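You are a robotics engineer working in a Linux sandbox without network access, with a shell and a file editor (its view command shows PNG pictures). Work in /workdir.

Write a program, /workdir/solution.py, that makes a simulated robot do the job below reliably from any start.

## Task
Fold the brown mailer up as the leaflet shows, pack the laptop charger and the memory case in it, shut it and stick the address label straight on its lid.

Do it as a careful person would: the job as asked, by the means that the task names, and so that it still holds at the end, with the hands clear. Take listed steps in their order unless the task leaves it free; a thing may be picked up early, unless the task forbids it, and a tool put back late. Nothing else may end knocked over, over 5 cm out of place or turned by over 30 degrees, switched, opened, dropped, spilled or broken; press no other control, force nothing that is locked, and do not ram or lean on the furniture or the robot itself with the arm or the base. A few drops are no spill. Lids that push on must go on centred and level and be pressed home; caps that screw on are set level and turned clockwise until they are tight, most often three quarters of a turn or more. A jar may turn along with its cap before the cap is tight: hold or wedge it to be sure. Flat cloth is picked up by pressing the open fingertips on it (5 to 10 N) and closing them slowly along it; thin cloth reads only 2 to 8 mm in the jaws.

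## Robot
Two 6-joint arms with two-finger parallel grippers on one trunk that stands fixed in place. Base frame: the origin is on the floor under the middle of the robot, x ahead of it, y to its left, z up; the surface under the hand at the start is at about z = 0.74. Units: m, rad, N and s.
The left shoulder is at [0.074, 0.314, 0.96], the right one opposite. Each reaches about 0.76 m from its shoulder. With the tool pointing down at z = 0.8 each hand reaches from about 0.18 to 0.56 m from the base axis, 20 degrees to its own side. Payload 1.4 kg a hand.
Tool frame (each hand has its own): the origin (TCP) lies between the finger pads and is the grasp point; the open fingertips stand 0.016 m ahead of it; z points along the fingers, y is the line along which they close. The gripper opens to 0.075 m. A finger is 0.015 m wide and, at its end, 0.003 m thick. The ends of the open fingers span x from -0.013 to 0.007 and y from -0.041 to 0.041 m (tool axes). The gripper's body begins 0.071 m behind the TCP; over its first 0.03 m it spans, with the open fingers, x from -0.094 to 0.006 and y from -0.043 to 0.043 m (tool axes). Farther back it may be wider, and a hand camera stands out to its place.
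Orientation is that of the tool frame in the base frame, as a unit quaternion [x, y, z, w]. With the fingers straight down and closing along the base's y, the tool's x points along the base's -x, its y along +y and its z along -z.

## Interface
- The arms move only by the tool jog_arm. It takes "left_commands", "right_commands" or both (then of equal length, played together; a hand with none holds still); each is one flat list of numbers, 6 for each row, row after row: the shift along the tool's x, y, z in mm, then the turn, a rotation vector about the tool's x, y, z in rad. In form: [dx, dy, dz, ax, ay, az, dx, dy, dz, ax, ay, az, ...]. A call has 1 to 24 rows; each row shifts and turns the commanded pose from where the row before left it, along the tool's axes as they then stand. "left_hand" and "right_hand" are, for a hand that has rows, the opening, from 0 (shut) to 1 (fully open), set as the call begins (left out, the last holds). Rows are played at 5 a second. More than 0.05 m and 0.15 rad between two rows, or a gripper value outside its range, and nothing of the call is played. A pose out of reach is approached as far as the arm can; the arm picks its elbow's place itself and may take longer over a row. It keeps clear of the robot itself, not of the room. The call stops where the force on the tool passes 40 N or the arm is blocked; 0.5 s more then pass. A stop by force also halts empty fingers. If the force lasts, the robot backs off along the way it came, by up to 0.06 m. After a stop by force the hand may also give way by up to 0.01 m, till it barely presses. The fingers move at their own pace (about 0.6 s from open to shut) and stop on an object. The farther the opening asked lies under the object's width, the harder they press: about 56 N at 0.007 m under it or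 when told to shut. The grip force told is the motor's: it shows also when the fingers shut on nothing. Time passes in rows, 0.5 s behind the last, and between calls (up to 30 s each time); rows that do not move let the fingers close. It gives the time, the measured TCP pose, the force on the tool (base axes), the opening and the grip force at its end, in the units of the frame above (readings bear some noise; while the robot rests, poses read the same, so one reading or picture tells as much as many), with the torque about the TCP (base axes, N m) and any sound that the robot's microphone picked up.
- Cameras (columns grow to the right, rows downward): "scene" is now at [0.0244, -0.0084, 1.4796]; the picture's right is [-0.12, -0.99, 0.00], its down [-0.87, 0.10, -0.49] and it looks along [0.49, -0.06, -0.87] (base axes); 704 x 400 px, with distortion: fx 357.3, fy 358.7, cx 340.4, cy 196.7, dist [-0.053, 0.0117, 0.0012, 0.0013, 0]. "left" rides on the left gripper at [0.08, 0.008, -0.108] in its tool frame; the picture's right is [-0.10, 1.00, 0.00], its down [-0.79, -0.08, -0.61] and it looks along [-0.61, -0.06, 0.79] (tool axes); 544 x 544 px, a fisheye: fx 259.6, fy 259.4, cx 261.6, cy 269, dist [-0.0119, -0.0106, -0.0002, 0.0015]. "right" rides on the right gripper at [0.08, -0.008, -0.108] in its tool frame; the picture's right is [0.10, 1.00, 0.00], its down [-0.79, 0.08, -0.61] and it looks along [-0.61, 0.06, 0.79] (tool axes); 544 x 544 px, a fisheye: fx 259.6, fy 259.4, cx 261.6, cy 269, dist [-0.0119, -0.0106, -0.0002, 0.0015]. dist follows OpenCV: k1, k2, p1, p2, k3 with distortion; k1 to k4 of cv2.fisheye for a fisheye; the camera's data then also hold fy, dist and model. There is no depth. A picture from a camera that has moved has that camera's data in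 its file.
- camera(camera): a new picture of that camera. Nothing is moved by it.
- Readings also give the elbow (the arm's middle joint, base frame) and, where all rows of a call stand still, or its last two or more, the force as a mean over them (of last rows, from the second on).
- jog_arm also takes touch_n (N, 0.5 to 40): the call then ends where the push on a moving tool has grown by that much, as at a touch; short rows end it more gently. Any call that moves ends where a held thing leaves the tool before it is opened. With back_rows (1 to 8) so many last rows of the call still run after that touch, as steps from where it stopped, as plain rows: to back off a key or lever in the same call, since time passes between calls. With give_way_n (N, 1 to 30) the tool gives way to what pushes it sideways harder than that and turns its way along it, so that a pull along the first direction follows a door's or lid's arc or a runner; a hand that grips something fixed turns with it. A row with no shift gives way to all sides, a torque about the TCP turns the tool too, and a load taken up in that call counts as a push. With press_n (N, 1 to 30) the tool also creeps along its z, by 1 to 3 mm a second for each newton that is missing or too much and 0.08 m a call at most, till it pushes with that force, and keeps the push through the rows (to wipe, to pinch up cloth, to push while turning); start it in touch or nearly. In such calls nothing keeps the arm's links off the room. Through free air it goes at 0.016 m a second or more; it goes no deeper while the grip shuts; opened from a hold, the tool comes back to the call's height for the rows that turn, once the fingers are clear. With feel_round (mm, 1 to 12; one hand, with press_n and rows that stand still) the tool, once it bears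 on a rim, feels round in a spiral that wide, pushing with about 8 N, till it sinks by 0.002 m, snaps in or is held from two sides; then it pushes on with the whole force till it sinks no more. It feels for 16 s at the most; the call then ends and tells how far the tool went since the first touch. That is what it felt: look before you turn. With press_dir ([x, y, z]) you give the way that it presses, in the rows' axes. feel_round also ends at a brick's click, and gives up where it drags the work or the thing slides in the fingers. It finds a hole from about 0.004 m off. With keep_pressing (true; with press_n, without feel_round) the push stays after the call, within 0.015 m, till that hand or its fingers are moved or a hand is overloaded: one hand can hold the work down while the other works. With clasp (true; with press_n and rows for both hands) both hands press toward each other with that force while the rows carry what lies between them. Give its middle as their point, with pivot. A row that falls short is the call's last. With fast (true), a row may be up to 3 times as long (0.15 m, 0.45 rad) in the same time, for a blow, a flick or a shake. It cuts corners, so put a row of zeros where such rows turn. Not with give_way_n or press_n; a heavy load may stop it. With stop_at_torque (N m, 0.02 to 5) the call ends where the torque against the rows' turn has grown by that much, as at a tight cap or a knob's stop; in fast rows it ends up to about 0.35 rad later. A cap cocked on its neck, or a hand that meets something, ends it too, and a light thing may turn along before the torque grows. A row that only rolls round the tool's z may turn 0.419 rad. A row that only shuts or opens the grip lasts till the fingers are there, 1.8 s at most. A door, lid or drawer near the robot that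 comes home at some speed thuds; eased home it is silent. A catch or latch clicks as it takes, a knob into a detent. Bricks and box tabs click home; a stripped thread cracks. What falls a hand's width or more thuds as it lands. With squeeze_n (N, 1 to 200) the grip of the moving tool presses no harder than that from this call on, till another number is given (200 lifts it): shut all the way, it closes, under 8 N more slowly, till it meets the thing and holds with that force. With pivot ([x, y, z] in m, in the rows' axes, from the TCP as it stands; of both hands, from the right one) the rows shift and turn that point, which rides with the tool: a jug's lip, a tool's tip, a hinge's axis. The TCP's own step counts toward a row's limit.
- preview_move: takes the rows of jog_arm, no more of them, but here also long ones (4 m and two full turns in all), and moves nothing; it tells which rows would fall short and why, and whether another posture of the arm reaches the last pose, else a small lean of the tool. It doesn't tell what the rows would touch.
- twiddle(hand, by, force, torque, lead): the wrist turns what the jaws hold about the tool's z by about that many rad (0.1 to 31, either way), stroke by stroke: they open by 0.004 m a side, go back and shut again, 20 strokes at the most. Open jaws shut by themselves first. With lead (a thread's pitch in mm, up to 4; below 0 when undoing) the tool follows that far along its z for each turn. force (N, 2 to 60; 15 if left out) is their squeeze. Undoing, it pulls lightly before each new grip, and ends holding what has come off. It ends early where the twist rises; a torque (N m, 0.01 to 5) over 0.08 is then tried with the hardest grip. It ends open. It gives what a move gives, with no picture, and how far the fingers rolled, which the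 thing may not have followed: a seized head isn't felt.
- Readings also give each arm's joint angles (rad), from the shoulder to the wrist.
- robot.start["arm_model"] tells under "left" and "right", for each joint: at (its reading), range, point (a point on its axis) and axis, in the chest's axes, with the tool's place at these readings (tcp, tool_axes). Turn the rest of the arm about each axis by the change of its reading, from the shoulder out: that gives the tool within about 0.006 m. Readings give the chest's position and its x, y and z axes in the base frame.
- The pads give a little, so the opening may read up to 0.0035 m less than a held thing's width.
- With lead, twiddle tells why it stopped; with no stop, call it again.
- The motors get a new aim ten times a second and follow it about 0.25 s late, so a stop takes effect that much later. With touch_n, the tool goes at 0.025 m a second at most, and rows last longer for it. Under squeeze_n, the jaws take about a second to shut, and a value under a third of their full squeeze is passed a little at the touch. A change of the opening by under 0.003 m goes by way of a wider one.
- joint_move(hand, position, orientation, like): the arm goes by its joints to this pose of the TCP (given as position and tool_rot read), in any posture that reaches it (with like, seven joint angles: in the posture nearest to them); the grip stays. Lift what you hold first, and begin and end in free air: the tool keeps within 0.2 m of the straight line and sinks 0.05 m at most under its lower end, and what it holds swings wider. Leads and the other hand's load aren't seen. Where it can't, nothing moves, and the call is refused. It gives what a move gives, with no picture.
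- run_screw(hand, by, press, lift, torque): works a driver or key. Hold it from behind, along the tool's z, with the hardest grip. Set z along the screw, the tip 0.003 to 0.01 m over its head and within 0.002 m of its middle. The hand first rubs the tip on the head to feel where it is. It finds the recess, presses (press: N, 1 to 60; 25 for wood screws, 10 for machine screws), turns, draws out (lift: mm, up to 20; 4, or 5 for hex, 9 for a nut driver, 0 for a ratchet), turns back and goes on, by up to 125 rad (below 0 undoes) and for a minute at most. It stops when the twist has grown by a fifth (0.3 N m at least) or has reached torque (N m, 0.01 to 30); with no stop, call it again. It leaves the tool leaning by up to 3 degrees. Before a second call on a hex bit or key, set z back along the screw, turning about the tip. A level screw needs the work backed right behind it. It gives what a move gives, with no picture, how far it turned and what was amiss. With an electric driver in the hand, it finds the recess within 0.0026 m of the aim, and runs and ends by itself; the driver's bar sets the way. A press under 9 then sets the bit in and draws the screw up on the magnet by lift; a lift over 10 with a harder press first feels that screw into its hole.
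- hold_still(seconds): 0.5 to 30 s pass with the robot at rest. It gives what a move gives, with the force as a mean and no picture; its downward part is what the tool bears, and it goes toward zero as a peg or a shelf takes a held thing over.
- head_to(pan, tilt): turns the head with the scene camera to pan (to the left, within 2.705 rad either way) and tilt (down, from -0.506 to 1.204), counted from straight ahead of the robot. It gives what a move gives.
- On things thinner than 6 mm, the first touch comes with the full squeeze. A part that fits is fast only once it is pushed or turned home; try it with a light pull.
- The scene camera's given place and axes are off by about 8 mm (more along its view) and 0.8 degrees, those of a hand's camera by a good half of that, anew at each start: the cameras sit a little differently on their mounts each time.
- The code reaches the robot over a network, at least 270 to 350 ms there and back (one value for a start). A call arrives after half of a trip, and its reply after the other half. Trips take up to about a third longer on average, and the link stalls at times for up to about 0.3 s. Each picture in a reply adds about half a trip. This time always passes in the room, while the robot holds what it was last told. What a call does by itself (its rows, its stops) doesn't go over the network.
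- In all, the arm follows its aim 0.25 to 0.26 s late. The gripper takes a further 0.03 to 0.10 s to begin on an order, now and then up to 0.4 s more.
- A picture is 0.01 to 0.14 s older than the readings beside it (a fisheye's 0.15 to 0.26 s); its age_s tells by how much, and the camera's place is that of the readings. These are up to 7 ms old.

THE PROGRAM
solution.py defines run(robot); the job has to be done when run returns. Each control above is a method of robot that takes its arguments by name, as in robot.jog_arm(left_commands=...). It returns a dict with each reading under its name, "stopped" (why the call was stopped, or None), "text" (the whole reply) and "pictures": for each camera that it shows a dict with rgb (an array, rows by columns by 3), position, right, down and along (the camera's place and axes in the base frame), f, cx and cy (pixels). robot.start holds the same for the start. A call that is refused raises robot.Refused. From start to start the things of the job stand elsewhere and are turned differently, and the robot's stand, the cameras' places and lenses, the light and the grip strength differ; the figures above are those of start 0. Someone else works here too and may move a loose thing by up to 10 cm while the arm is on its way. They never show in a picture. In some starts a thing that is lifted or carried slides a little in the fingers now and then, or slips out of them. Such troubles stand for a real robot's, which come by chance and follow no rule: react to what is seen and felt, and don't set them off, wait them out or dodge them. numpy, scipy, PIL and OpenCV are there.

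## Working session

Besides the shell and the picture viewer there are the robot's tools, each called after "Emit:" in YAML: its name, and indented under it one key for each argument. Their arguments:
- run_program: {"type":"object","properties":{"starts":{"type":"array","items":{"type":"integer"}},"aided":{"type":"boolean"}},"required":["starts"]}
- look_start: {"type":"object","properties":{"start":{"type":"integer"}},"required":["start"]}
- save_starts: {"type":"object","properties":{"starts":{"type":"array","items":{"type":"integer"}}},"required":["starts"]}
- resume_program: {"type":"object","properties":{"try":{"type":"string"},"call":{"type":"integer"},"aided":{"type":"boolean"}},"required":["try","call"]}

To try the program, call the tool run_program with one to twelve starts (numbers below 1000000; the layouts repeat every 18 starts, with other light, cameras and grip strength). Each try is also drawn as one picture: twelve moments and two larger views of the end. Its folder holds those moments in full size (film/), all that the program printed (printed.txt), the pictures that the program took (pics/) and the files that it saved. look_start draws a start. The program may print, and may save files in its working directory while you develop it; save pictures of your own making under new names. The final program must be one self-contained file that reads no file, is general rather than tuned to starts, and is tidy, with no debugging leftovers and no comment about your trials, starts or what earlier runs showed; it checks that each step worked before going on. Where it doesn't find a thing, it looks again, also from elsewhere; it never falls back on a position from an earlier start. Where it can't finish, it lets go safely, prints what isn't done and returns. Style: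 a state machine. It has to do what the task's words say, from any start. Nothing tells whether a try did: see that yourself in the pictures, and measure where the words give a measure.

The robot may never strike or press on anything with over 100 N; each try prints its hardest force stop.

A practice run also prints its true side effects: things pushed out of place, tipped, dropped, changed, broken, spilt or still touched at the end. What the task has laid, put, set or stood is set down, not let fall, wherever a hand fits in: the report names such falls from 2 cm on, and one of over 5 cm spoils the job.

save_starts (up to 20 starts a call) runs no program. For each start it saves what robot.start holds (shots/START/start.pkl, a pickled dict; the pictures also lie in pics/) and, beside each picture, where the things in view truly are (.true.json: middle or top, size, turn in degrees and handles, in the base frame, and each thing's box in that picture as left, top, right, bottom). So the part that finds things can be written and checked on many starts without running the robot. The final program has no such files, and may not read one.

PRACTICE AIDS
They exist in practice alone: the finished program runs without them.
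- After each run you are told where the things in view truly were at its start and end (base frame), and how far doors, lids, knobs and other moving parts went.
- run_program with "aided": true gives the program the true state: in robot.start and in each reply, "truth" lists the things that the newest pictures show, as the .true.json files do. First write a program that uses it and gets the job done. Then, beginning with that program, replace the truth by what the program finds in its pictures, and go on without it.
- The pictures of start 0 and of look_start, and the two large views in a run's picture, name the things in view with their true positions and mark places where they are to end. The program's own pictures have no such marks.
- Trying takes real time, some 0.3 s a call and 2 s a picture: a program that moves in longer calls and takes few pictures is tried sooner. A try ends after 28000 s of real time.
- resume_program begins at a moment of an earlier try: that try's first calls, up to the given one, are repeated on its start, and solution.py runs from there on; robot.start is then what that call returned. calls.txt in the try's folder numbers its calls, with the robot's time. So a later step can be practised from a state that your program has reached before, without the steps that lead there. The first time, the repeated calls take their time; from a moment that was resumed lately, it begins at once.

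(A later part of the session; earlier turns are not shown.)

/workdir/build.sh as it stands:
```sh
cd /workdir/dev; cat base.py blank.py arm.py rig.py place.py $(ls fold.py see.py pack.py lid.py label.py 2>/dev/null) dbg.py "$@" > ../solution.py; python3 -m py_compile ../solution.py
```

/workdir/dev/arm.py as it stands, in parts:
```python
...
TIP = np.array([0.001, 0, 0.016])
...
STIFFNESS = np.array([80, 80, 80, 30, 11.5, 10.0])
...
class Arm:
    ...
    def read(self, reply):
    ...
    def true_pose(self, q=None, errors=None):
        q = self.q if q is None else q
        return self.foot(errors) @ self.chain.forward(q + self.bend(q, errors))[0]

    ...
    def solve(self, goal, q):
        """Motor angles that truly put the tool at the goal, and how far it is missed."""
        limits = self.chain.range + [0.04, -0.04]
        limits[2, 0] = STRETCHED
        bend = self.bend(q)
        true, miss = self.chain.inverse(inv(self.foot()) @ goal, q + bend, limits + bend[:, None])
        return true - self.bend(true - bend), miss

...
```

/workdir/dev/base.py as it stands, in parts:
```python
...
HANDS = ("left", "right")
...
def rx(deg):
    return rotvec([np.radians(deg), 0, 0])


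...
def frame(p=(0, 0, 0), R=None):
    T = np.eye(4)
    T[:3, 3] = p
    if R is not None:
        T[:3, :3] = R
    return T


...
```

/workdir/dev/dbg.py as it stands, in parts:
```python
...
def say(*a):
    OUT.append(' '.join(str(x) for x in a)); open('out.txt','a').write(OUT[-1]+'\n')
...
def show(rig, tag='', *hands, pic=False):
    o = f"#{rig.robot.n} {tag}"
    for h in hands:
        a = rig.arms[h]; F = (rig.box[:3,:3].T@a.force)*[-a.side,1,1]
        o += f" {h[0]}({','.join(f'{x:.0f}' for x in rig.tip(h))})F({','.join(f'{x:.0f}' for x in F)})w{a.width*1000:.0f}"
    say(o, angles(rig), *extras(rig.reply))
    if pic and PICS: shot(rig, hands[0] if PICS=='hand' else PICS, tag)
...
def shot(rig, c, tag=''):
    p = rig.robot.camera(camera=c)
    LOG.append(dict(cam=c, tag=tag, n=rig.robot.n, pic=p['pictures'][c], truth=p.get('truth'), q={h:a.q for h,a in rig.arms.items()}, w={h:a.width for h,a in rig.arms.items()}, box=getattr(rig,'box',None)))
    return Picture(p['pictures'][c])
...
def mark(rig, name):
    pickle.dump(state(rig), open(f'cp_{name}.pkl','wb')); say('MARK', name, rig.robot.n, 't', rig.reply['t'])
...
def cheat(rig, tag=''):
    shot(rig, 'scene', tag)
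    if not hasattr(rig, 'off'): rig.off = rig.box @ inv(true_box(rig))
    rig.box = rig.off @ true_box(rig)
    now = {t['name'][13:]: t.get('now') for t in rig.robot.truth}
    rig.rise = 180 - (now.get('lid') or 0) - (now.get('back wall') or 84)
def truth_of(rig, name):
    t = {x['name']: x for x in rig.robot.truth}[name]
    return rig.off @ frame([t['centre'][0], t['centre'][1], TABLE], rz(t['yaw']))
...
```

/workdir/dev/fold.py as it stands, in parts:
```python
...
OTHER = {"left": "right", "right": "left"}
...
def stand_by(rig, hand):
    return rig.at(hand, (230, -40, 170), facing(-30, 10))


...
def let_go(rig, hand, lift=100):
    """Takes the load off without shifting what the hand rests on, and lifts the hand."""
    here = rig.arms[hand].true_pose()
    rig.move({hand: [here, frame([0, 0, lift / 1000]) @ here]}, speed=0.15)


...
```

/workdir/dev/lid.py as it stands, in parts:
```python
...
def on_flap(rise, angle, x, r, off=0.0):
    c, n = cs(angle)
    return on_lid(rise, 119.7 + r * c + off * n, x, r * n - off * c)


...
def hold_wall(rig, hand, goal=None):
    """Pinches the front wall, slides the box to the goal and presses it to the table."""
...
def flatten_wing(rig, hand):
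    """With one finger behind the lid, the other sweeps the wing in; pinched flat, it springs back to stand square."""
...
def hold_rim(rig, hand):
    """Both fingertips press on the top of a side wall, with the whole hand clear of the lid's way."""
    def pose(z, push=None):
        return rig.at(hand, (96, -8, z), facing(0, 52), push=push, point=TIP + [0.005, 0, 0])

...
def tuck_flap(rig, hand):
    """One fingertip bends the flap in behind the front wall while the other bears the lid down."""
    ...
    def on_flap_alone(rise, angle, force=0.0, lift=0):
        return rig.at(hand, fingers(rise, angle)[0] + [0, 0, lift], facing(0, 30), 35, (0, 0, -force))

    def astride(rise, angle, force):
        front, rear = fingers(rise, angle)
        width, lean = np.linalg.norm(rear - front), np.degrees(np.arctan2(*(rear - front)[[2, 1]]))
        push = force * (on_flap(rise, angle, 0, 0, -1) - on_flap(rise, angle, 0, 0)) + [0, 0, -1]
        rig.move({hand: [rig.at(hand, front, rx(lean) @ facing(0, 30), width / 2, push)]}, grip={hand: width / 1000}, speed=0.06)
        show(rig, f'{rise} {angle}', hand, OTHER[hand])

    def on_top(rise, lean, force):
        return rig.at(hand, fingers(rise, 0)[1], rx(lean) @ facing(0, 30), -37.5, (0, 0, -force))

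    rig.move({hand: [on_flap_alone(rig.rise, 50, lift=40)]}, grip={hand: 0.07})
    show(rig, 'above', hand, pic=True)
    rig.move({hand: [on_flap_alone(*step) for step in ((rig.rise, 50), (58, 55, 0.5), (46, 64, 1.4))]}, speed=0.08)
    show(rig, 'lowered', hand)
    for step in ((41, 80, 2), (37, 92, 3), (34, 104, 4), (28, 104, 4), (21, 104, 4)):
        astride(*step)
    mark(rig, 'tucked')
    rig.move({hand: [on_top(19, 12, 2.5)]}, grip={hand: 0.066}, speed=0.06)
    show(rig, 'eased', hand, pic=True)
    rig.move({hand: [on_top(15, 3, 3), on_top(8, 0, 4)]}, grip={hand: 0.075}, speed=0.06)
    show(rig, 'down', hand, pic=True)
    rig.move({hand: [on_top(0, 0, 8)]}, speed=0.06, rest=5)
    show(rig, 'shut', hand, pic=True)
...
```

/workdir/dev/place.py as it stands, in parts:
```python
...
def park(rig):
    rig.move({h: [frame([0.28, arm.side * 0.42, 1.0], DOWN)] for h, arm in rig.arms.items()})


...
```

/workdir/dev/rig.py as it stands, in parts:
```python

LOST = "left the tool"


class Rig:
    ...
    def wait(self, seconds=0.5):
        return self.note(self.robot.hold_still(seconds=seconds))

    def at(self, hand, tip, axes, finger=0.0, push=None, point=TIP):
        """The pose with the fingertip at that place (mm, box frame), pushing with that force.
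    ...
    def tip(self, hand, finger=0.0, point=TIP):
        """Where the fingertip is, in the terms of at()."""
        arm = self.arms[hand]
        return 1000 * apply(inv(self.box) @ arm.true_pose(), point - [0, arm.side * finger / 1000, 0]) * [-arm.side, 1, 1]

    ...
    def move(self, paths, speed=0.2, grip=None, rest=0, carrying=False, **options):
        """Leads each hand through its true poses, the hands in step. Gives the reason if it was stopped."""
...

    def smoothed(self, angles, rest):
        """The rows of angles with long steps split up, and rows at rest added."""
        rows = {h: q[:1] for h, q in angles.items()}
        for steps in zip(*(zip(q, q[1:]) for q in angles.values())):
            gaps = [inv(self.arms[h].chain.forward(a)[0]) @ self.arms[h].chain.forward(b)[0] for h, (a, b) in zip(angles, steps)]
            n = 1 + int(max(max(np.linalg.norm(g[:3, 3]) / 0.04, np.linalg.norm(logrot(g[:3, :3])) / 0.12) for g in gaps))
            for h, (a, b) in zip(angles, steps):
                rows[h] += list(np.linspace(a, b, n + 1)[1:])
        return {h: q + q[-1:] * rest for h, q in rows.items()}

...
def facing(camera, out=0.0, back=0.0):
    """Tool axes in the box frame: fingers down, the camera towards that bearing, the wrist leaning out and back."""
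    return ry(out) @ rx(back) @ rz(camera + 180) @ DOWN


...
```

Emit:
resume_program:
  try: "048_start16"
  call: 325
  aided: true

```text
start 16: the program ran to its end; ended at 725 s after 21 calls; force stops 0; side effects: none; picture: runs/050_start16/film.png
truly, at the start (base frame, m): brown mailer middle [0.334, -0.023, 0.741], turned -93.0 degrees; laptop charger middle [0.292, 0.352, 0.751], turned -82.0 degrees; brown mailer inside top [0.338, -0.023, 0.743], turned -93.0 degrees; memory case middle [0.493, 0.331, 0.748], turned -21.0 degrees; address label middle [0.476, -0.287, 0.815], turned -76.0 degrees; new keyboard middle [0.41, -0.565, 0.751], turned 0.0 degrees; retaining cap middle [0.431, -0.696, 0.767], turned -90.0 degrees; brown mailer left inner wall middle [0.345, 0.176, 0.741], turned to 0.0 degrees (shut 90.0, open 0.0); brown mailer left front ear middle [0.249, 0.104, 0.741], turned to -0.0 degrees (shut 90.0, open 0.0); brown mailer left wall top middle [0.343, 0.142, 0.741], turned to 0.0 degrees (shut 90.0, open 0.0); brown mailer left outer wall middle [0.341, 0.107, 0.741], turned to 0.0 degrees (shut 90.0, open 0.0); label feeder middle [0.501, -0.281, 0.777], turned -76.0 degrees; steel bracket middle [0.475, -0.707, 0.765], turned -90.0 degrees; retaining cap middle [0.519, -0.696, 0.767], turned -90.0 degrees; brown mailer right inner wall middle [0.323, -0.222, 0.741], turned to 0.0 degrees (shut 90.0, open 0.0); brown mailer left back ear middle [0.432, 0.094, 0.741], turned to 0.0 degrees (shut 90.0, open 0.0)
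truly, at the end (base frame, m): brown mailer middle [0.353, -0.012, 0.741], turned -90.0 degrees; memory case middle [0.321, -0.025, 0.751], turned 91.0 degrees; address label middle [0.476, -0.287, 0.815], turned -76.0 degrees; brown mailer left lid wing middle [0.351, 0.074, 0.823], turned to 93.5 degrees (shut 90.0, open 0.0); brown mailer right lid wing middle [0.351, -0.098, 0.823], turned to 93.2 degrees (shut 90.0, open 0.0); brown mailer left wall top middle [0.354, 0.083, 0.805], turned to 82.9 degrees (shut 90.0, open 0.0); brown mailer right wall top middle [0.353, -0.107, 0.805], turned to 80.3 degrees (shut 90.0, open 0.0); brown mailer left front ear middle [0.32, 0.083, 0.771], turned to 89.6 degrees (shut 90.0, open 0.0); brown mailer left outer wall middle [0.354, 0.087, 0.773], turned to 89.6 degrees (shut 90.0, open 0.0); brown mailer right front ear middle [0.319, -0.107, 0.771], turned to 89.6 degrees (shut 90.0, open 0.0); brown mailer right outer wall middle [0.353, -0.111, 0.773], turned to 89.6 degrees (shut 90.0, open 0.0); brown mailer left inner wall middle [0.354, 0.079, 0.774], turned to 96.4 degrees (shut 90.0, open 0.0); brown mailer right inner wall middle [0.353, -0.103, 0.775], turned to 99.0 degrees (shut 90.0, open 0.0); brown mailer tuck flap middle [0.291, -0.012, 0.873], turned to 47.2 degrees (shut 90.0, open 0.0); label feeder middle [0.501, -0.281, 0.777], turned -76.0 degrees; brown mailer lid middle [0.366, -0.012, 0.841], turned to 51.1 degrees (shut 90.0, open 0.0)
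truly, parts that move: brown mailer left inner wall turns from 90 (shut) to 0 (open) degrees: 0 at the start, 0 to 96.4 on the way, 96.4 at the end; brown mailer left front ear turns from 90 (shut) to 0 (open) degrees: -0 at the start, -0 to 90 on the way, 89.6 at the end; brown mailer left wall top turns from 90 (shut) to 0 (open) degrees: 0 at the start, 0 to 83 on the way, 82.9 at the end; brown mailer left outer wall turns from 90 (shut) to 0 (open) degrees: 0 at the start, 0 to 90.4 on the way, 89.6 at the end; brown mailer right inner wall turns from 90 (shut) to 0 (open) degrees: 0 at the start, 0 to 99 on the way, 99 at the end; brown mailer left back ear turns from 90 (shut) to 0 (open) degrees: 0 at the start, 0 to 0 on the way, 0 at the end; brown mailer left lid wing turns from 90 (shut) to 0 (open) degrees: 93.7 at the start, 93.5 to 100.5 on the way, 93.5 at the end; brown mailer tuck flap turns from 90 (shut) to 0 (open) degrees: 50.7 at the start, 45 to 109.7 on the way, 47.2 at the end
```

```bash
cd /workdir; cat $(ls -d runs/* | tail -1)/out.txt
```

```text
#326 above r(-17,3,225)F(-4,6,3)w70 B=91 F=85 L=25 T=51 lw=94 rw=93 |353,-11,-90
#328 lowered r(-16,-30,138)F(-1,4,2)w70 B=91 F=85 L=45 T=63 lw=96 rw=93 |353,-11,-90
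#329 41 80 r(-14,-29,114)F(1,-4,2)w70 l(95,-12,68)F(1,-1,18)w70 B=91 F=85 L=52 T=75 lw=98 rw=93 |353,-11,-90
#330 37 92 r(-14,-31,104)F(-2,-1,2)w67 l(95,-12,68)F(1,-1,18)w70 B=91 F=85 L=59 T=80 lw=100 rw=93 |353,-11,-90
#331 34 104 r(-14,-29,98)F(-3,-1,2)w60 l(95,-12,68)F(2,-1,17)w70 B=91 F=85 L=62 T=93 lw=100 rw=93 |353,-11,-90
#332 28 104 r(-15,-33,92)F(-3,-1,5)w60 l(95,-11,68)F(1,-1,18)w70 B=91 F=85 L=63 T=94 lw=100 rw=93 |353,-11,-90
#333 21 104 r(-19,-26,84)F(1,-4,2)w59 l(95,-11,68)F(1,-1,18)w70 B=91 F=90 L=64 T=110 lw=99 rw=93 |354,-11,-90
MARK tucked 333 t 689.0
#334 eased r(-19,-36,85)F(2,-1,3)w66 B=91 F=90 L=66 T=88 lw=98 rw=93 |354,-11,-90
#336 down r(-17,-42,76)F(1,-3,3)w75 B=91 F=90 L=80 T=58 lw=94 rw=93 |354,-11,-90
#338 shut r(-17,-43,68)F(3,-2,10)w74 B=91 F=91 L=86 T=45 lw=94 rw=93 |354,-11,-90
#340 off r(-17,-44,129)F(0,-1,-2)w75 B=91 F=91 L=82 T=45 lw=94 rw=93 |354,-12,-90
#342  B=91 F=91 L=82 T=45 lw=94 rw=93 |354,-12,-90
MARK shut 342 t 698.2
#346  B=91 F=91 L=51 T=47 lw=94 rw=93 |353,-12,-90
```

```bash
cd /workdir; ls runs/050_start16/film runs/050_start16/pics | head -50; cat tmp/crop.py
```

```text
runs/050_start16/film:
00_677s.png
01_677s.png
02_677s.png
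03_677s.png
04_677s.png
05_699s.png
06_699s.png
07_725s.png
08_725s.png
09_725s.png
10_725s.png
11_725s.png

runs/050_start16/pics:
388_scene.json
388_scene.png
390_right.json
390_right.png
398_right.json
398_right.png
400_right.json
400_right.png
402_right.json
402_right.png
404_right.json
404_right.png
405_scene.json
405_scene.png
409_scene.json
409_scene.png
import cv2, numpy as np, sys, glob, pickle
R=sorted(glob.glob('/workdir/runs/*'))[-1]
y0,y1,x0,x1,cols=map(int,sys.argv[1:6]); k=float(sys.argv[6])
L=[e for e in pickle.load(open(R+'/log.pkl','rb'))['log'] if e['cam']!='scene' or len(sys.argv)>7]
if len(sys.argv)>7: L=[e for e in L if e['cam']==sys.argv[7]]
ims=[]
for e in L:
    im=cv2.resize(np.array(e['pic']['rgb'])[y0:y1,x0:x1,::-1],None,fx=k,fy=k,interpolation=cv2.INTER_CUBIC); cv2.putText(im,e['tag'][:14],(4,16),0,0.55,(0,0,255),1); ims.append(im)
while len(ims)%cols: ims.append(ims[0]*0)
cv2.imwrite('/workdir/tmp/a.png',np.vstack([np.hstack(ims[i:i+cols]) for i in range(0,len(ims),cols)]))
```

View /workdir/runs/050_start16/film.png

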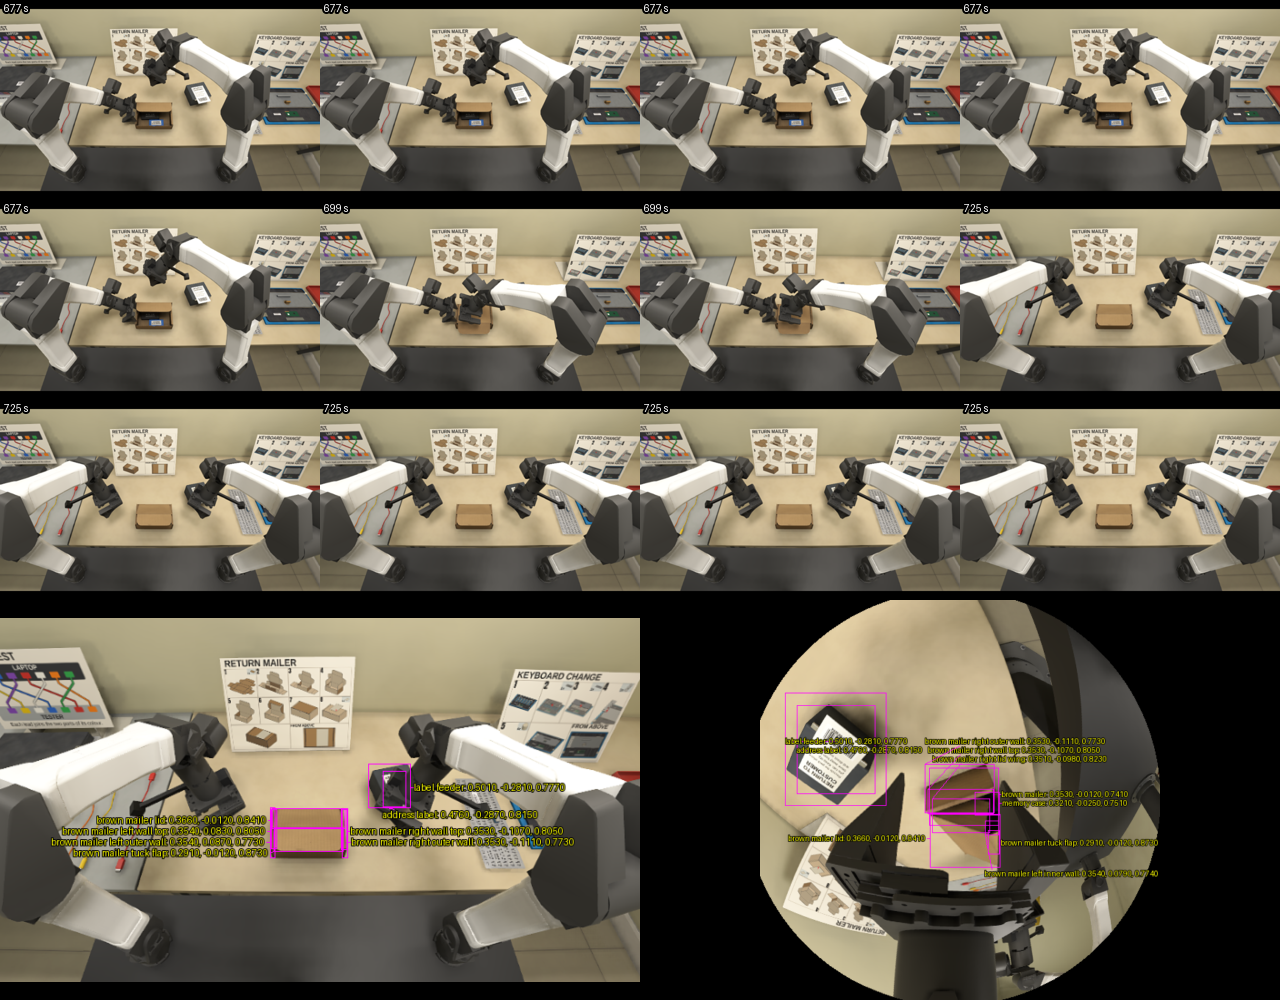

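```bash
cd /workdir; python - <<'E'
s=open('dev/rig.py').read()
s=s.replace('''    def smoothed(''','''    def follow(self, hand, pose, **options):
        """Moves on to the pose against a springy load, aiming past it by as much as the arm has given way so far."""
        arm = self.arms[hand]
        aim = arm.solve(pose, arm.aimed)[0] + np.clip(arm.aimed - arm.q, -YIELD, YIELD)
        return self.move({hand: [arm.true_pose(aim)]}, **options)

    def smoothed(''').replace('LOST = "left the tool"','LOST = "left the tool"\nYIELD = np.array([4, 4, 4, 2, 1.2, 0.8]) / STIFFNESS')
open('dev/rig.py','w').write(s)
s=open('dev/lid.py').read()
s=s.replace("rig.at(hand, (96, -8, z), facing(0, 52), push=push, point=TIP + [0.005, 0, 0])","rig.at(hand, (98, -8, z), facing(0, 56), push=push, point=CORNER)")
s=s.replace('''    def astride(rise, angle, force):''','''    def astride(rise, angle):''')
s=s.replace('''        push = force * (on_flap(rise, angle, 0, 0, -1) - on_flap(rise, angle, 0, 0)) + [0, 0, -1]
        rig.move({hand: [rig.at(hand, front, rx(lean) @ facing(0, 30), width / 2, push)]}, grip={hand: width / 1000}, speed=0.06)
        show(rig, f'{rise} {angle}', hand, OTHER[hand])''','''        rig.follow(hand, rig.at(hand, front, rx(lean) @ facing(0, 30), width / 2, point=CORNER), grip={hand: width / 1000}, speed=0.06)
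        show(rig, f'{rise} {angle} {front} {rig.tip(hand, width / 2, CORNER)}', hand)''')
s=s.replace("facing(0, 30), 35, (0, 0, -force))","facing(0, 30), 35, (0, 0, -force), CORNER)").replace("-37.5, (0, 0, -force))","-37.5, (0, 0, -force), CORNER)")
s=s.replace("((41, 80, 2), (37, 92, 3), (34, 104, 4), (28, 104, 4), (21, 104, 4))","((43, 80), (40, 92), (38, 105), (37, 107), (30, 107), (24, 106), (20, 105))").replace("(46, 64, 1.4)","(48, 64, 1.0)")
open('dev/lid.py','w').write(s)
s=open('dev/arm.py').read()
s=s.replace("PALM = ","CORNER = np.array([0.006, 0, 0.016])    # the tip's lowest edge when the hand leans to its camera's side\nPALM = ")
open('dev/arm.py','w').write(s)
E
cat > dev/exp8.py <<'E'
RESUME = '/workdir/runs/048_start16/cp_lid.pkl'; PICS=None
def go(rig):
    L, R = HANDS
    let_go(rig,L,30); hold_rim(rig,L)
    tuck_flap(rig,R); cheat(rig, 'shut'); show(rig); mark(rig, 'shut')
    let_go(rig,L,60); rig.move({h: [stand_by(rig, h)] for h in HANDS}); cheat(rig, 'clear'); show(rig); mark(rig, 'clear')
    rig.wait(20); cheat(rig, 'later'); show(rig)
HIDE = [a+b for a in 'lr' for b in ('fe','be','o','t','i')]
E
./build.sh exp8.py
```

```text
(no output)
```

Emit:
resume_program:
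  try: "048_start16"
  call: 325
  aided: true

```text
start 16: the program ran to its end; ended at 732 s after 23 calls; force stops 0; side effects: none; picture: runs/051_start16/film.png
truly, at the start (base frame, m): brown mailer middle [0.334, -0.023, 0.741], turned -93.0 degrees; laptop charger middle [0.292, 0.352, 0.751], turned -82.0 degrees; brown mailer inside top [0.338, -0.023, 0.743], turned -93.0 degrees; memory case middle [0.493, 0.331, 0.748], turned -21.0 degrees; address label middle [0.476, -0.287, 0.815], turned -76.0 degrees; new keyboard middle [0.41, -0.565, 0.751], turned 0.0 degrees; retaining cap middle [0.431, -0.696, 0.767], turned -90.0 degrees; brown mailer left inner wall middle [0.345, 0.176, 0.741], turned to 0.0 degrees (shut 90.0, open 0.0); brown mailer left front ear middle [0.249, 0.104, 0.741], turned to -0.0 degrees (shut 90.0, open 0.0); brown mailer left wall top middle [0.343, 0.142, 0.741], turned to 0.0 degrees (shut 90.0, open 0.0); brown mailer left outer wall middle [0.341, 0.107, 0.741], turned to 0.0 degrees (shut 90.0, open 0.0); label feeder middle [0.501, -0.281, 0.777], turned -76.0 degrees; steel bracket middle [0.475, -0.707, 0.765], turned -90.0 degrees; retaining cap middle [0.519, -0.696, 0.767], turned -90.0 degrees; brown mailer right inner wall middle [0.323, -0.222, 0.741], turned to 0.0 degrees (shut 90.0, open 0.0); brown mailer left back ear middle [0.432, 0.094, 0.741], turned to 0.0 degrees (shut 90.0, open 0.0)
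truly, at the end (base frame, m): brown mailer middle [0.354, -0.012, 0.741], turned -90.0 degrees; address label middle [0.476, -0.287, 0.815], turned -76.0 degrees; brown mailer right wall top middle [0.354, -0.108, 0.805], turned to 80.4 degrees (shut 90.0, open 0.0); brown mailer left wall top middle [0.354, 0.083, 0.805], turned to 82.7 degrees (shut 90.0, open 0.0); brown mailer right front ear middle [0.317, -0.107, 0.774], turned to 89.5 degrees (shut 90.0, open 0.0); brown mailer left front ear middle [0.317, 0.083, 0.774], turned to 89.5 degrees (shut 90.0, open 0.0); brown mailer right outer wall middle [0.354, -0.111, 0.773], turned to 89.6 degrees (shut 90.0, open 0.0); brown mailer left outer wall middle [0.354, 0.086, 0.773], turned to 89.6 degrees (shut 90.0, open 0.0); brown mailer right inner wall middle [0.354, -0.104, 0.775], turned to 98.8 degrees (shut 90.0, open 0.0); brown mailer left inner wall middle [0.354, 0.079, 0.774], turned to 96.6 degrees (shut 90.0, open 0.0); brown mailer left lid wing middle [0.354, 0.073, 0.779], turned to 93.5 degrees (shut 90.0, open 0.0); label feeder middle [0.501, -0.281, 0.777], turned -76.0 degrees; brown mailer lid middle [0.354, -0.012, 0.802], turned to 91.0 degrees (shut 90.0, open 0.0); brown mailer front wall middle [0.289, -0.012, 0.773], turned to 84.6 degrees (shut 90.0, open 0.0); brown mailer tuck flap middle [0.295, -0.012, 0.772], turned to 88.4 degrees (shut 90.0, open 0.0); red plug middle [0.269, 0.515, 0.745], turned -90.0 degrees
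truly, parts that move: brown mailer left inner wall turns from 90 (shut) to 0 (open) degrees: 0 at the start, 0 to 96.6 on the way, 96.6 at the end; brown mailer left front ear turns from 90 (shut) to 0 (open) degrees: -0 at the start, -0 to 90.1 on the way, 89.5 at the end; brown mailer left wall top turns from 90 (shut) to 0 (open) degrees: 0 at the start, 0 to 83 on the way, 82.7 at the end; brown mailer left outer wall turns from 90 (shut) to 0 (open) degrees: 0 at the start, 0 to 90.4 on the way, 89.6 at the end; brown mailer right inner wall turns from 90 (shut) to 0 (open) degrees: 0 at the start, 0 to 98.8 on the way, 98.8 at the end; brown mailer left back ear turns from 90 (shut) to 0 (open) degrees: 0 at the start, 0 to 0 on the way, 0 at the end; brown mailer left lid wing turns from 90 (shut) to 0 (open) degrees: 93.7 at the start, 93.5 to 93.7 on the way, 93.5 at the end; brown mailer tuck flap turns from 90 (shut) to 0 (open) degrees: 50.7 at the start, 50.7 to 102.2 on the way, 88.4 at the end
```

```bash
cd /workdir; cat $(ls -d runs/* | tail -1)/out.txt
```

```text
#328 rim l(95,-11,69)F(1,-2,4)w69 B=91 F=85 L=23 T=51 lw=94 rw=93 |353,-12,-90
#329 rim held l(97,-12,66)F(3,1,19)w70 B=91 F=85 L=23 T=51 lw=94 rw=93 |353,-12,-90
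#330 above r(-22,5,227)F(-0,2,0)w70 B=91 F=85 L=23 T=51 lw=94 rw=93 |353,-12,-90
#331 lowered r(-21,-26,147)F(-2,2,2)w70 B=91 F=85 L=42 T=61 lw=94 rw=93 |353,-12,-90
#332 43 80 [-15.  -61.  121.6] [-15.1 -65.8 123.1] r(-20,-30,121)F(1,-3,1)w70 B=91 F=85 L=49 T=71 lw=94 rw=93 |353,-12,-90
#333 40 92 [-15.  -57.7 108.8] [-14.4 -63.8 108.1] r(-19,-31,110)F(-3,4,2)w66 B=91 F=85 L=54 T=79 lw=94 rw=93 |353,-12,-90
#334 38 105 [-15.  -51.1  99.6] [-14.  -58.6  97.4] r(-19,-30,103)F(-1,-1,3)w59 B=91 F=85 L=59 T=89 lw=94 rw=93 |353,-12,-90
#335 37 107 [-15.  -50.4  97.1] [-13.9 -54.9  95.9] r(-18,-27,103)F(-0,-2,2)w58 B=91 F=85 L=58 T=96 lw=94 rw=93 |353,-12,-90
#336 30 107 [-15.  -53.6  83.3] [-13.8 -54.8  81.8] r(-18,-28,93)F(-2,-0,1)w58 B=91 F=85 L=65 T=101 lw=94 rw=93 |354,-12,-90
#337 24 106 [-15.  -55.7  71.3] [-13.7 -55.4  70.6] r(-18,-30,84)F(-2,-1,2)w58 B=91 F=85 L=70 T=102 lw=94 rw=93 |354,-12,-90
#338 20 105 [-15.  -56.6  63.2] [-13.9 -55.9  62.2] r(-18,-31,78)F(0,-3,2)w58 B=91 F=85 L=74 T=102 lw=94 rw=93 |354,-12,-90
MARK tucked 338 t 697.4
#339 eased r(-16,-38,80)F(2,-2,1)w66 B=91 F=85 L=72 T=99 lw=94 rw=93 |354,-12,-90
#340 down r(-15,-42,74)F(3,-1,3)w75 B=91 F=85 L=82 T=95 lw=94 rw=93 |354,-12,-90
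#341 shut r(-15,-43,63)F(1,-1,7)w74 B=91 F=85 L=91 T=88 lw=94 rw=93 |354,-12,-90
#342 off r(-15,-43,125)F(-1,0,-1)w74 B=91 F=85 L=91 T=88 lw=94 rw=93 |354,-12,-90
#343  B=91 F=85 L=91 T=88 lw=94 rw=93 |354,-12,-90
MARK shut 343 t 704.6
#346  F=85 L=91 T=88 lw=94 rw=93 |354,-12,-90
MARK clear 346 t 709.7
#348  F=85 L=91 T=88 lw=94 rw=93 |354,-12,-90
```

```bash
cd /workdir; sed -i 's/((43, 80), (40, 92), (38, 105), (37, 107), (30, 107), (24, 106), (20, 105))/((45, 80), (43, 94), (42, 107), (41, 109), (39, 109), (31, 107), (24, 106))/' dev/lid.py
cat > dev/exp8.py <<'E'
RESUME = '/workdir/runs/051_start16/cp_clear.pkl'; PICS=None
def go(rig):
    L, R = HANDS
    park(rig); cheat(rig, 'park')
    say([t for t in rig.robot.truth if 'label' in t['name']])
    F = truth_of(rig, 'address label') @ frame([0,0,0.075]); say(F)
    rig.box = F
    for tip, axes in (((0,-90,40), facing(-90,0,20)), ((0,-90,10), facing(0,0,0)), ((80,-80,0), facing(0,50,0)), ((30,-110,-20), facing(0,20,20))):
        try: rig.move({R:[rig.at(R, np.array(tip)+[0,0,50], axes), rig.at(R, tip, axes)]}); shot(rig, R, 'look')
        except Trouble as e: say(e)
E
./build.sh exp8.py
```

```text
(no output)
```

Emit:
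resume_program:
  try: "051_start16"
  call: 346
  aided: true

```text
start 16: the program ran to its end; ended at 728 s after 10 calls; force stops 0; side effects: none; picture: runs/052_start16/film.png
truly, at the start (base frame, m): brown mailer middle [0.334, -0.023, 0.741], turned -93.0 degrees; laptop charger middle [0.292, 0.352, 0.751], turned -82.0 degrees; brown mailer inside top [0.338, -0.023, 0.743], turned -93.0 degrees; memory case middle [0.493, 0.331, 0.748], turned -21.0 degrees; address label middle [0.476, -0.287, 0.815], turned -76.0 degrees; new keyboard middle [0.41, -0.565, 0.751], turned 0.0 degrees; retaining cap middle [0.431, -0.696, 0.767], turned -90.0 degrees; brown mailer left inner wall middle [0.345, 0.176, 0.741], turned to 0.0 degrees (shut 90.0, open 0.0); brown mailer left front ear middle [0.249, 0.104, 0.741], turned to -0.0 degrees (shut 90.0, open 0.0); brown mailer left wall top middle [0.343, 0.142, 0.741], turned to 0.0 degrees (shut 90.0, open 0.0); brown mailer left outer wall middle [0.341, 0.107, 0.741], turned to 0.0 degrees (shut 90.0, open 0.0); label feeder middle [0.501, -0.281, 0.777], turned -76.0 degrees; steel bracket middle [0.475, -0.707, 0.765], turned -90.0 degrees; retaining cap middle [0.519, -0.696, 0.767], turned -90.0 degrees; brown mailer right inner wall middle [0.323, -0.222, 0.741], turned to 0.0 degrees (shut 90.0, open 0.0); brown mailer left back ear middle [0.432, 0.094, 0.741], turned to 0.0 degrees (shut 90.0, open 0.0)
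truly, at the end (base frame, m): brown mailer middle [0.354, -0.012, 0.741], turned -90.0 degrees; address label middle [0.476, -0.287, 0.815], turned -76.0 degrees; label feeder middle [0.501, -0.281, 0.777], turned -76.0 degrees; new keyboard middle [0.41, -0.565, 0.751], turned 0.0 degrees; brown mailer right outer wall middle [0.354, -0.111, 0.773], turned to 89.6 degrees (shut 90.0, open 0.0); brown mailer right wall top middle [0.354, -0.108, 0.805], turned to 80.4 degrees (shut 90.0, open 0.0); brown mailer right inner wall middle [0.354, -0.104, 0.775], turned to 98.8 degrees (shut 90.0, open 0.0); brown mailer right front ear middle [0.317, -0.107, 0.774], turned to 89.5 degrees (shut 90.0, open 0.0); red plug middle [0.269, 0.515, 0.745], turned -90.0 degrees; red lead middle [0.42, 0.515, 0.743]; yellow plug middle [0.268, 0.625, 0.746], turned -90.0 degrees; brown mailer lid middle [0.354, -0.012, 0.802], turned to 91.0 degrees (shut 90.0, open 0.0); brown mailer tuck flap middle [0.295, -0.012, 0.772], turned to 88.4 degrees (shut 90.0, open 0.0); brown mailer front wall middle [0.289, -0.012, 0.773], turned to 84.6 degrees (shut 90.0, open 0.0); yellow lead middle [0.42, 0.625, 0.743]; orange plug middle [0.27, 0.68, 0.744], turned -90.0 degrees
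truly, parts that move: brown mailer left inner wall turns from 90 (shut) to 0 (open) degrees: 0 at the start, 0 to 96.6 on the way, 96.6 at the end; brown mailer left front ear turns from 90 (shut) to 0 (open) degrees: -0 at the start, -0 to 90.1 on the way, 89.5 at the end; brown mailer left wall top turns from 90 (shut) to 0 (open) degrees: 0 at the start, 0 to 83 on the way, 82.7 at the end; brown mailer left outer wall turns from 90 (shut) to 0 (open) degrees: 0 at the start, 0 to 90.4 on the way, 89.6 at the end; brown mailer right inner wall turns from 90 (shut) to 0 (open) degrees: 0 at the start, 0 to 98.8 on the way, 98.8 at the end; brown mailer left back ear turns from 90 (shut) to 0 (open) degrees: 0 at the start, 0 to 0 on the way, 0 at the end; brown mailer left lid wing turns from 90 (shut) to 0 (open) degrees: 93.7 at the start, 93.5 to 93.7 on the way, 93.5 at the end; brown mailer tuck flap turns from 90 (shut) to 0 (open) degrees: 50.7 at the start, 50.7 to 102.2 on the way, 88.4 at the end
```

```bash
cd /workdir; cat $(ls -d runs/* | tail -1)/out.txt; python tmp/crop.py 0 544 0 544 2 1.2
```

```text
[{'name': 'address label', 'centre': [0.476, -0.287, 0.815], 'size': [0.076, 0.114, 0.0], 'yaw': -76.0, 'tilt': 0, 'foot_top_z': [0.814, 0.816]}, {'name': 'label feeder', 'centre': [0.501, -0.281, 0.777], 'size': [0.12, 0.118, 0.075], 'yaw': -76.0, 'tilt': 0, 'foot_top_z': [0.74, 0.815]}]
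[[ 0.2  1.   0.   0.5]
 [-1.   0.2  0.  -0.3]
 [ 0.   0.   1.   0.8]
 [ 0.   0.   0.   1. ]]
MISS right 0 15 [ -24.3   41.1   76.6   85.7   55.5 -115.7]
MISS right 1 15 [ -23.8   50.7   72.8   85.8   56.7 -115.7]
```

View /workdir/tmp/a.png

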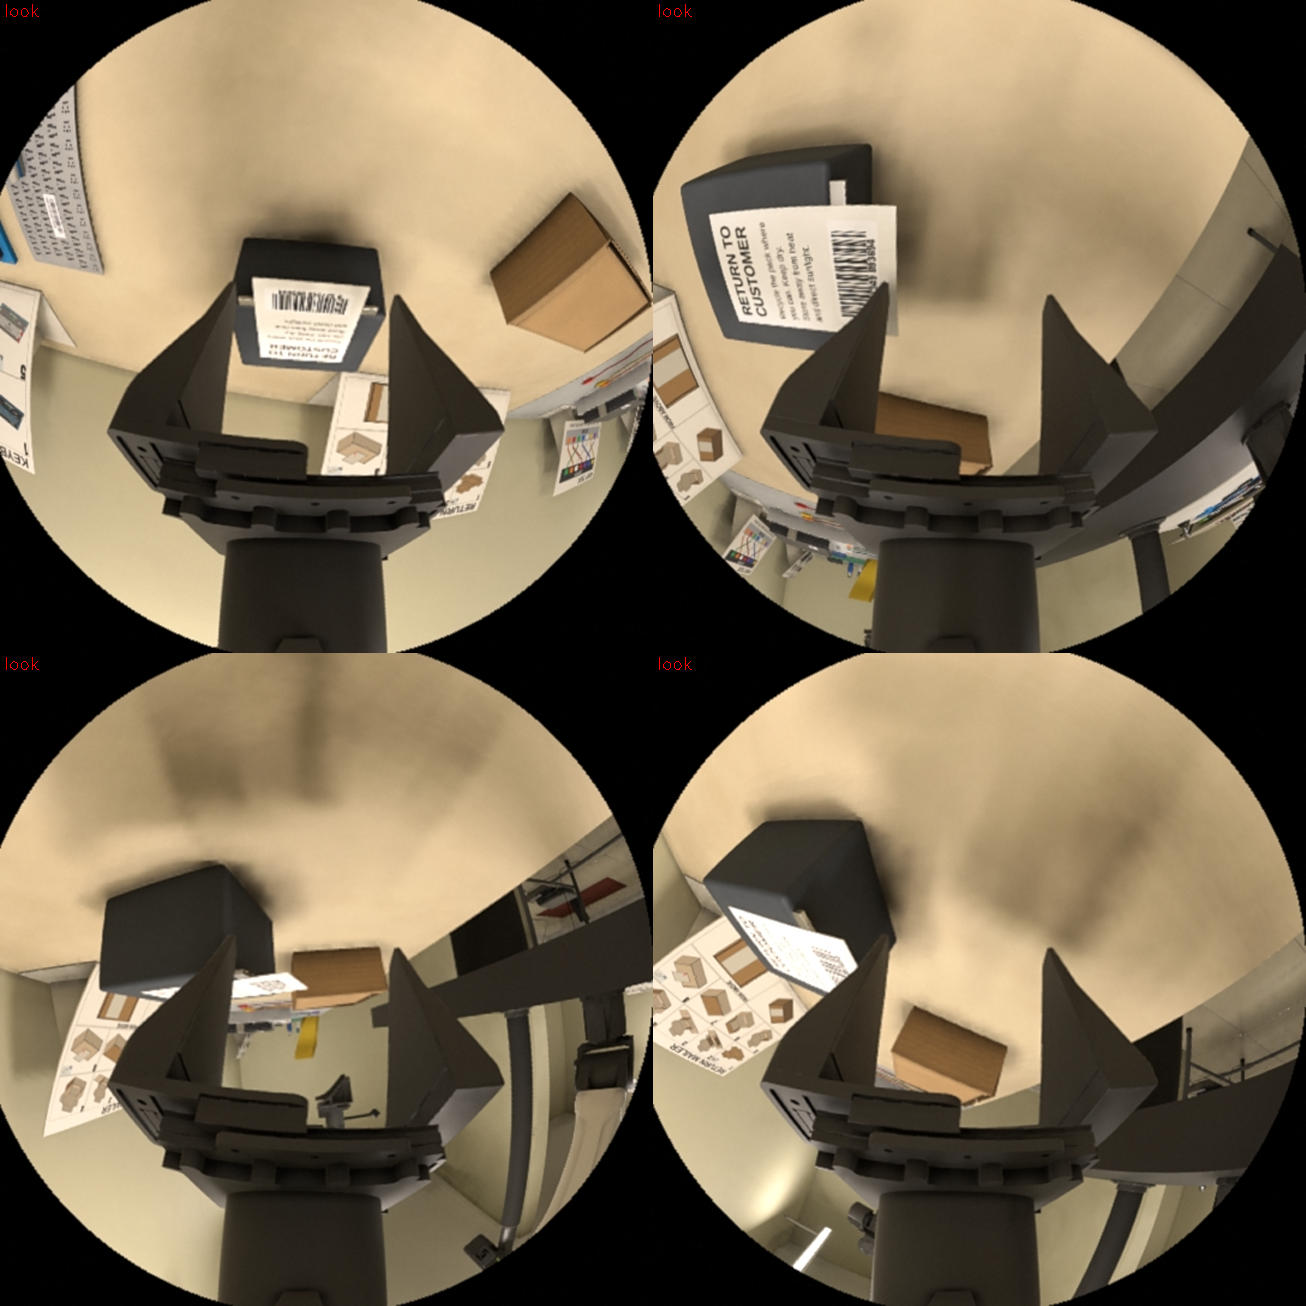

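```bash
cd /workdir; python - <<'E'
import pickle,cv2,numpy as np,glob
L=pickle.load(open('runs/052_start16/log.pkl','rb'))['log']
g=lambda i:np.array(L[i]['pic']['rgb'])[:,:,::-1]
gam=lambda a:(255*(a/255.)**0.6).astype(np.uint8)
z=lambda a,k:cv2.resize(a,None,fx=k,fy=k,interpolation=cv2.INTER_CUBIC)
a=z(gam(g(2)[110:300,10:230]),2.6); b=z(gam(g(3)[160:350,70:290]),2.6)
s=g(0); print(s.shape)
c=z(s[40:150,225:405],572/180); d=z(gam(s[140:250,370:550]),572/180)
cv2.imwrite('tmp/a.png',np.vstack([np.hstack([a,b]),np.hstack([c,d])]))
E
python - <<'E'
import json,glob
for s in range(18):
    T=json.load(open(glob.glob(f'/workdir/shots/{s}/**/*scene.true.json',recursive=True)[0])); T=T if isinstance(T,list) else T.get('things',T)
    R=[]
    for f in glob.glob(f'/workdir/shots/{s}/**/*.true.json',recursive=True):
        X=json.load(open(f)); R+=X if isinstance(X,list) else X.get('things',[])
    d={t['name']:t for t in R}
    print(s,*[(n[:7],[round(x*1000) for x in d[n]['centre'][:2]],round(d[n]['yaw'])) for n in ('address label','brown mailer','laptop charger','memory case') if n in d])
E
```

```text
(400, 704, 3)
0 ('address', [578, -356], -89) ('brown m', [357, 85], -102) ('laptop ', [408, 353], -169) ('memory ', [593, 279], -109)
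1 ('address', [531, -383], -54) ('brown m', [348, -62], -86) ('laptop ', [444, 371], -114) ('memory ', [437, 191], -78)
2 ('address', [473, -351], -107) ('brown m', [370, 94], -96) ('laptop ', [578, 259], 10) ('memory ', [338, 434], 150)
3 ('address', [456, -393], -114) ('brown m', [324, -10], -95) ('laptop ', [433, 318], 170) ('memory ', [579, 231], -113)
4 ('address', [382, -420], -112) ('brown m', [290, -79], -70) ('laptop ', [298, 228], 104) ('memory ', [454, 220], -92)
5 ('address', [527, -374], -65) ('brown m', [313, 56], -111) ('laptop ', [483, 305], 129) ('memory ', [296, 442], 133)
6 ('address', [458, -285], -122) ('brown m', [330, 11], -59) ('laptop ', [321, 405], -98) ('memory ', [512, 415], -2)
7 ('address', [322, -479], -105) ('brown m', [314, -120], -119) ('laptop ', [405, 260], 109) ('memory ', [301, 260], 20)
8 ('address', [533, -454], -59) ('brown m', [374, -97], -117) ('laptop ', [419, 242], -92) ('memory ', [614, 98], -122)
9 ('address', [417, -379], -112) ('brown m', [329, -32], -98) ('laptop ', [198, 213], -81) ('memory ', [336, 338], -9)
10 ('address', [524, -251], -73) ('brown m', [312, 46], -92) ('laptop ', [317, 352], 79) ('memory ', [615, 363], -148)
11 ('address', [528, -433], -108) ('brown m', [386, -82], -67) ('laptop ', [465, 315], 36) ('memory ', [604, 167], 61)
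12 ('address', [413, -418], -85) ('brown m', [325, -125], -83) ('laptop ', [367, 224], 43) ('memory ', [615, 172], 120)
13 ('address', [536, -323], -64) ('brown m', [391, 50], -77) ('laptop ', [370, 407], 101) ('memory ', [533, 315], -70)
14 ('address', [453, -389], -107) ('brown m', [348, -74], -61) ('laptop ', [400, 309], 65) ('memory ', [547, 222], -37)
15 ('address', [425, -426], -72) ('brown m', [346, -87], -104) ('laptop ', [339, 267], -154) ('memory ', [300, 357], 176)
16 ('address', [476, -287], -76) ('brown m', [334, -23], -93) ('laptop ', [292, 352], -82) ('memory ', [493, 331], -21)
17 ('address', [496, -390], -64) ('brown m', [356, -60], -108) ('laptop ', [618, 205], -58) ('memory ', [370, 271], -109)
```

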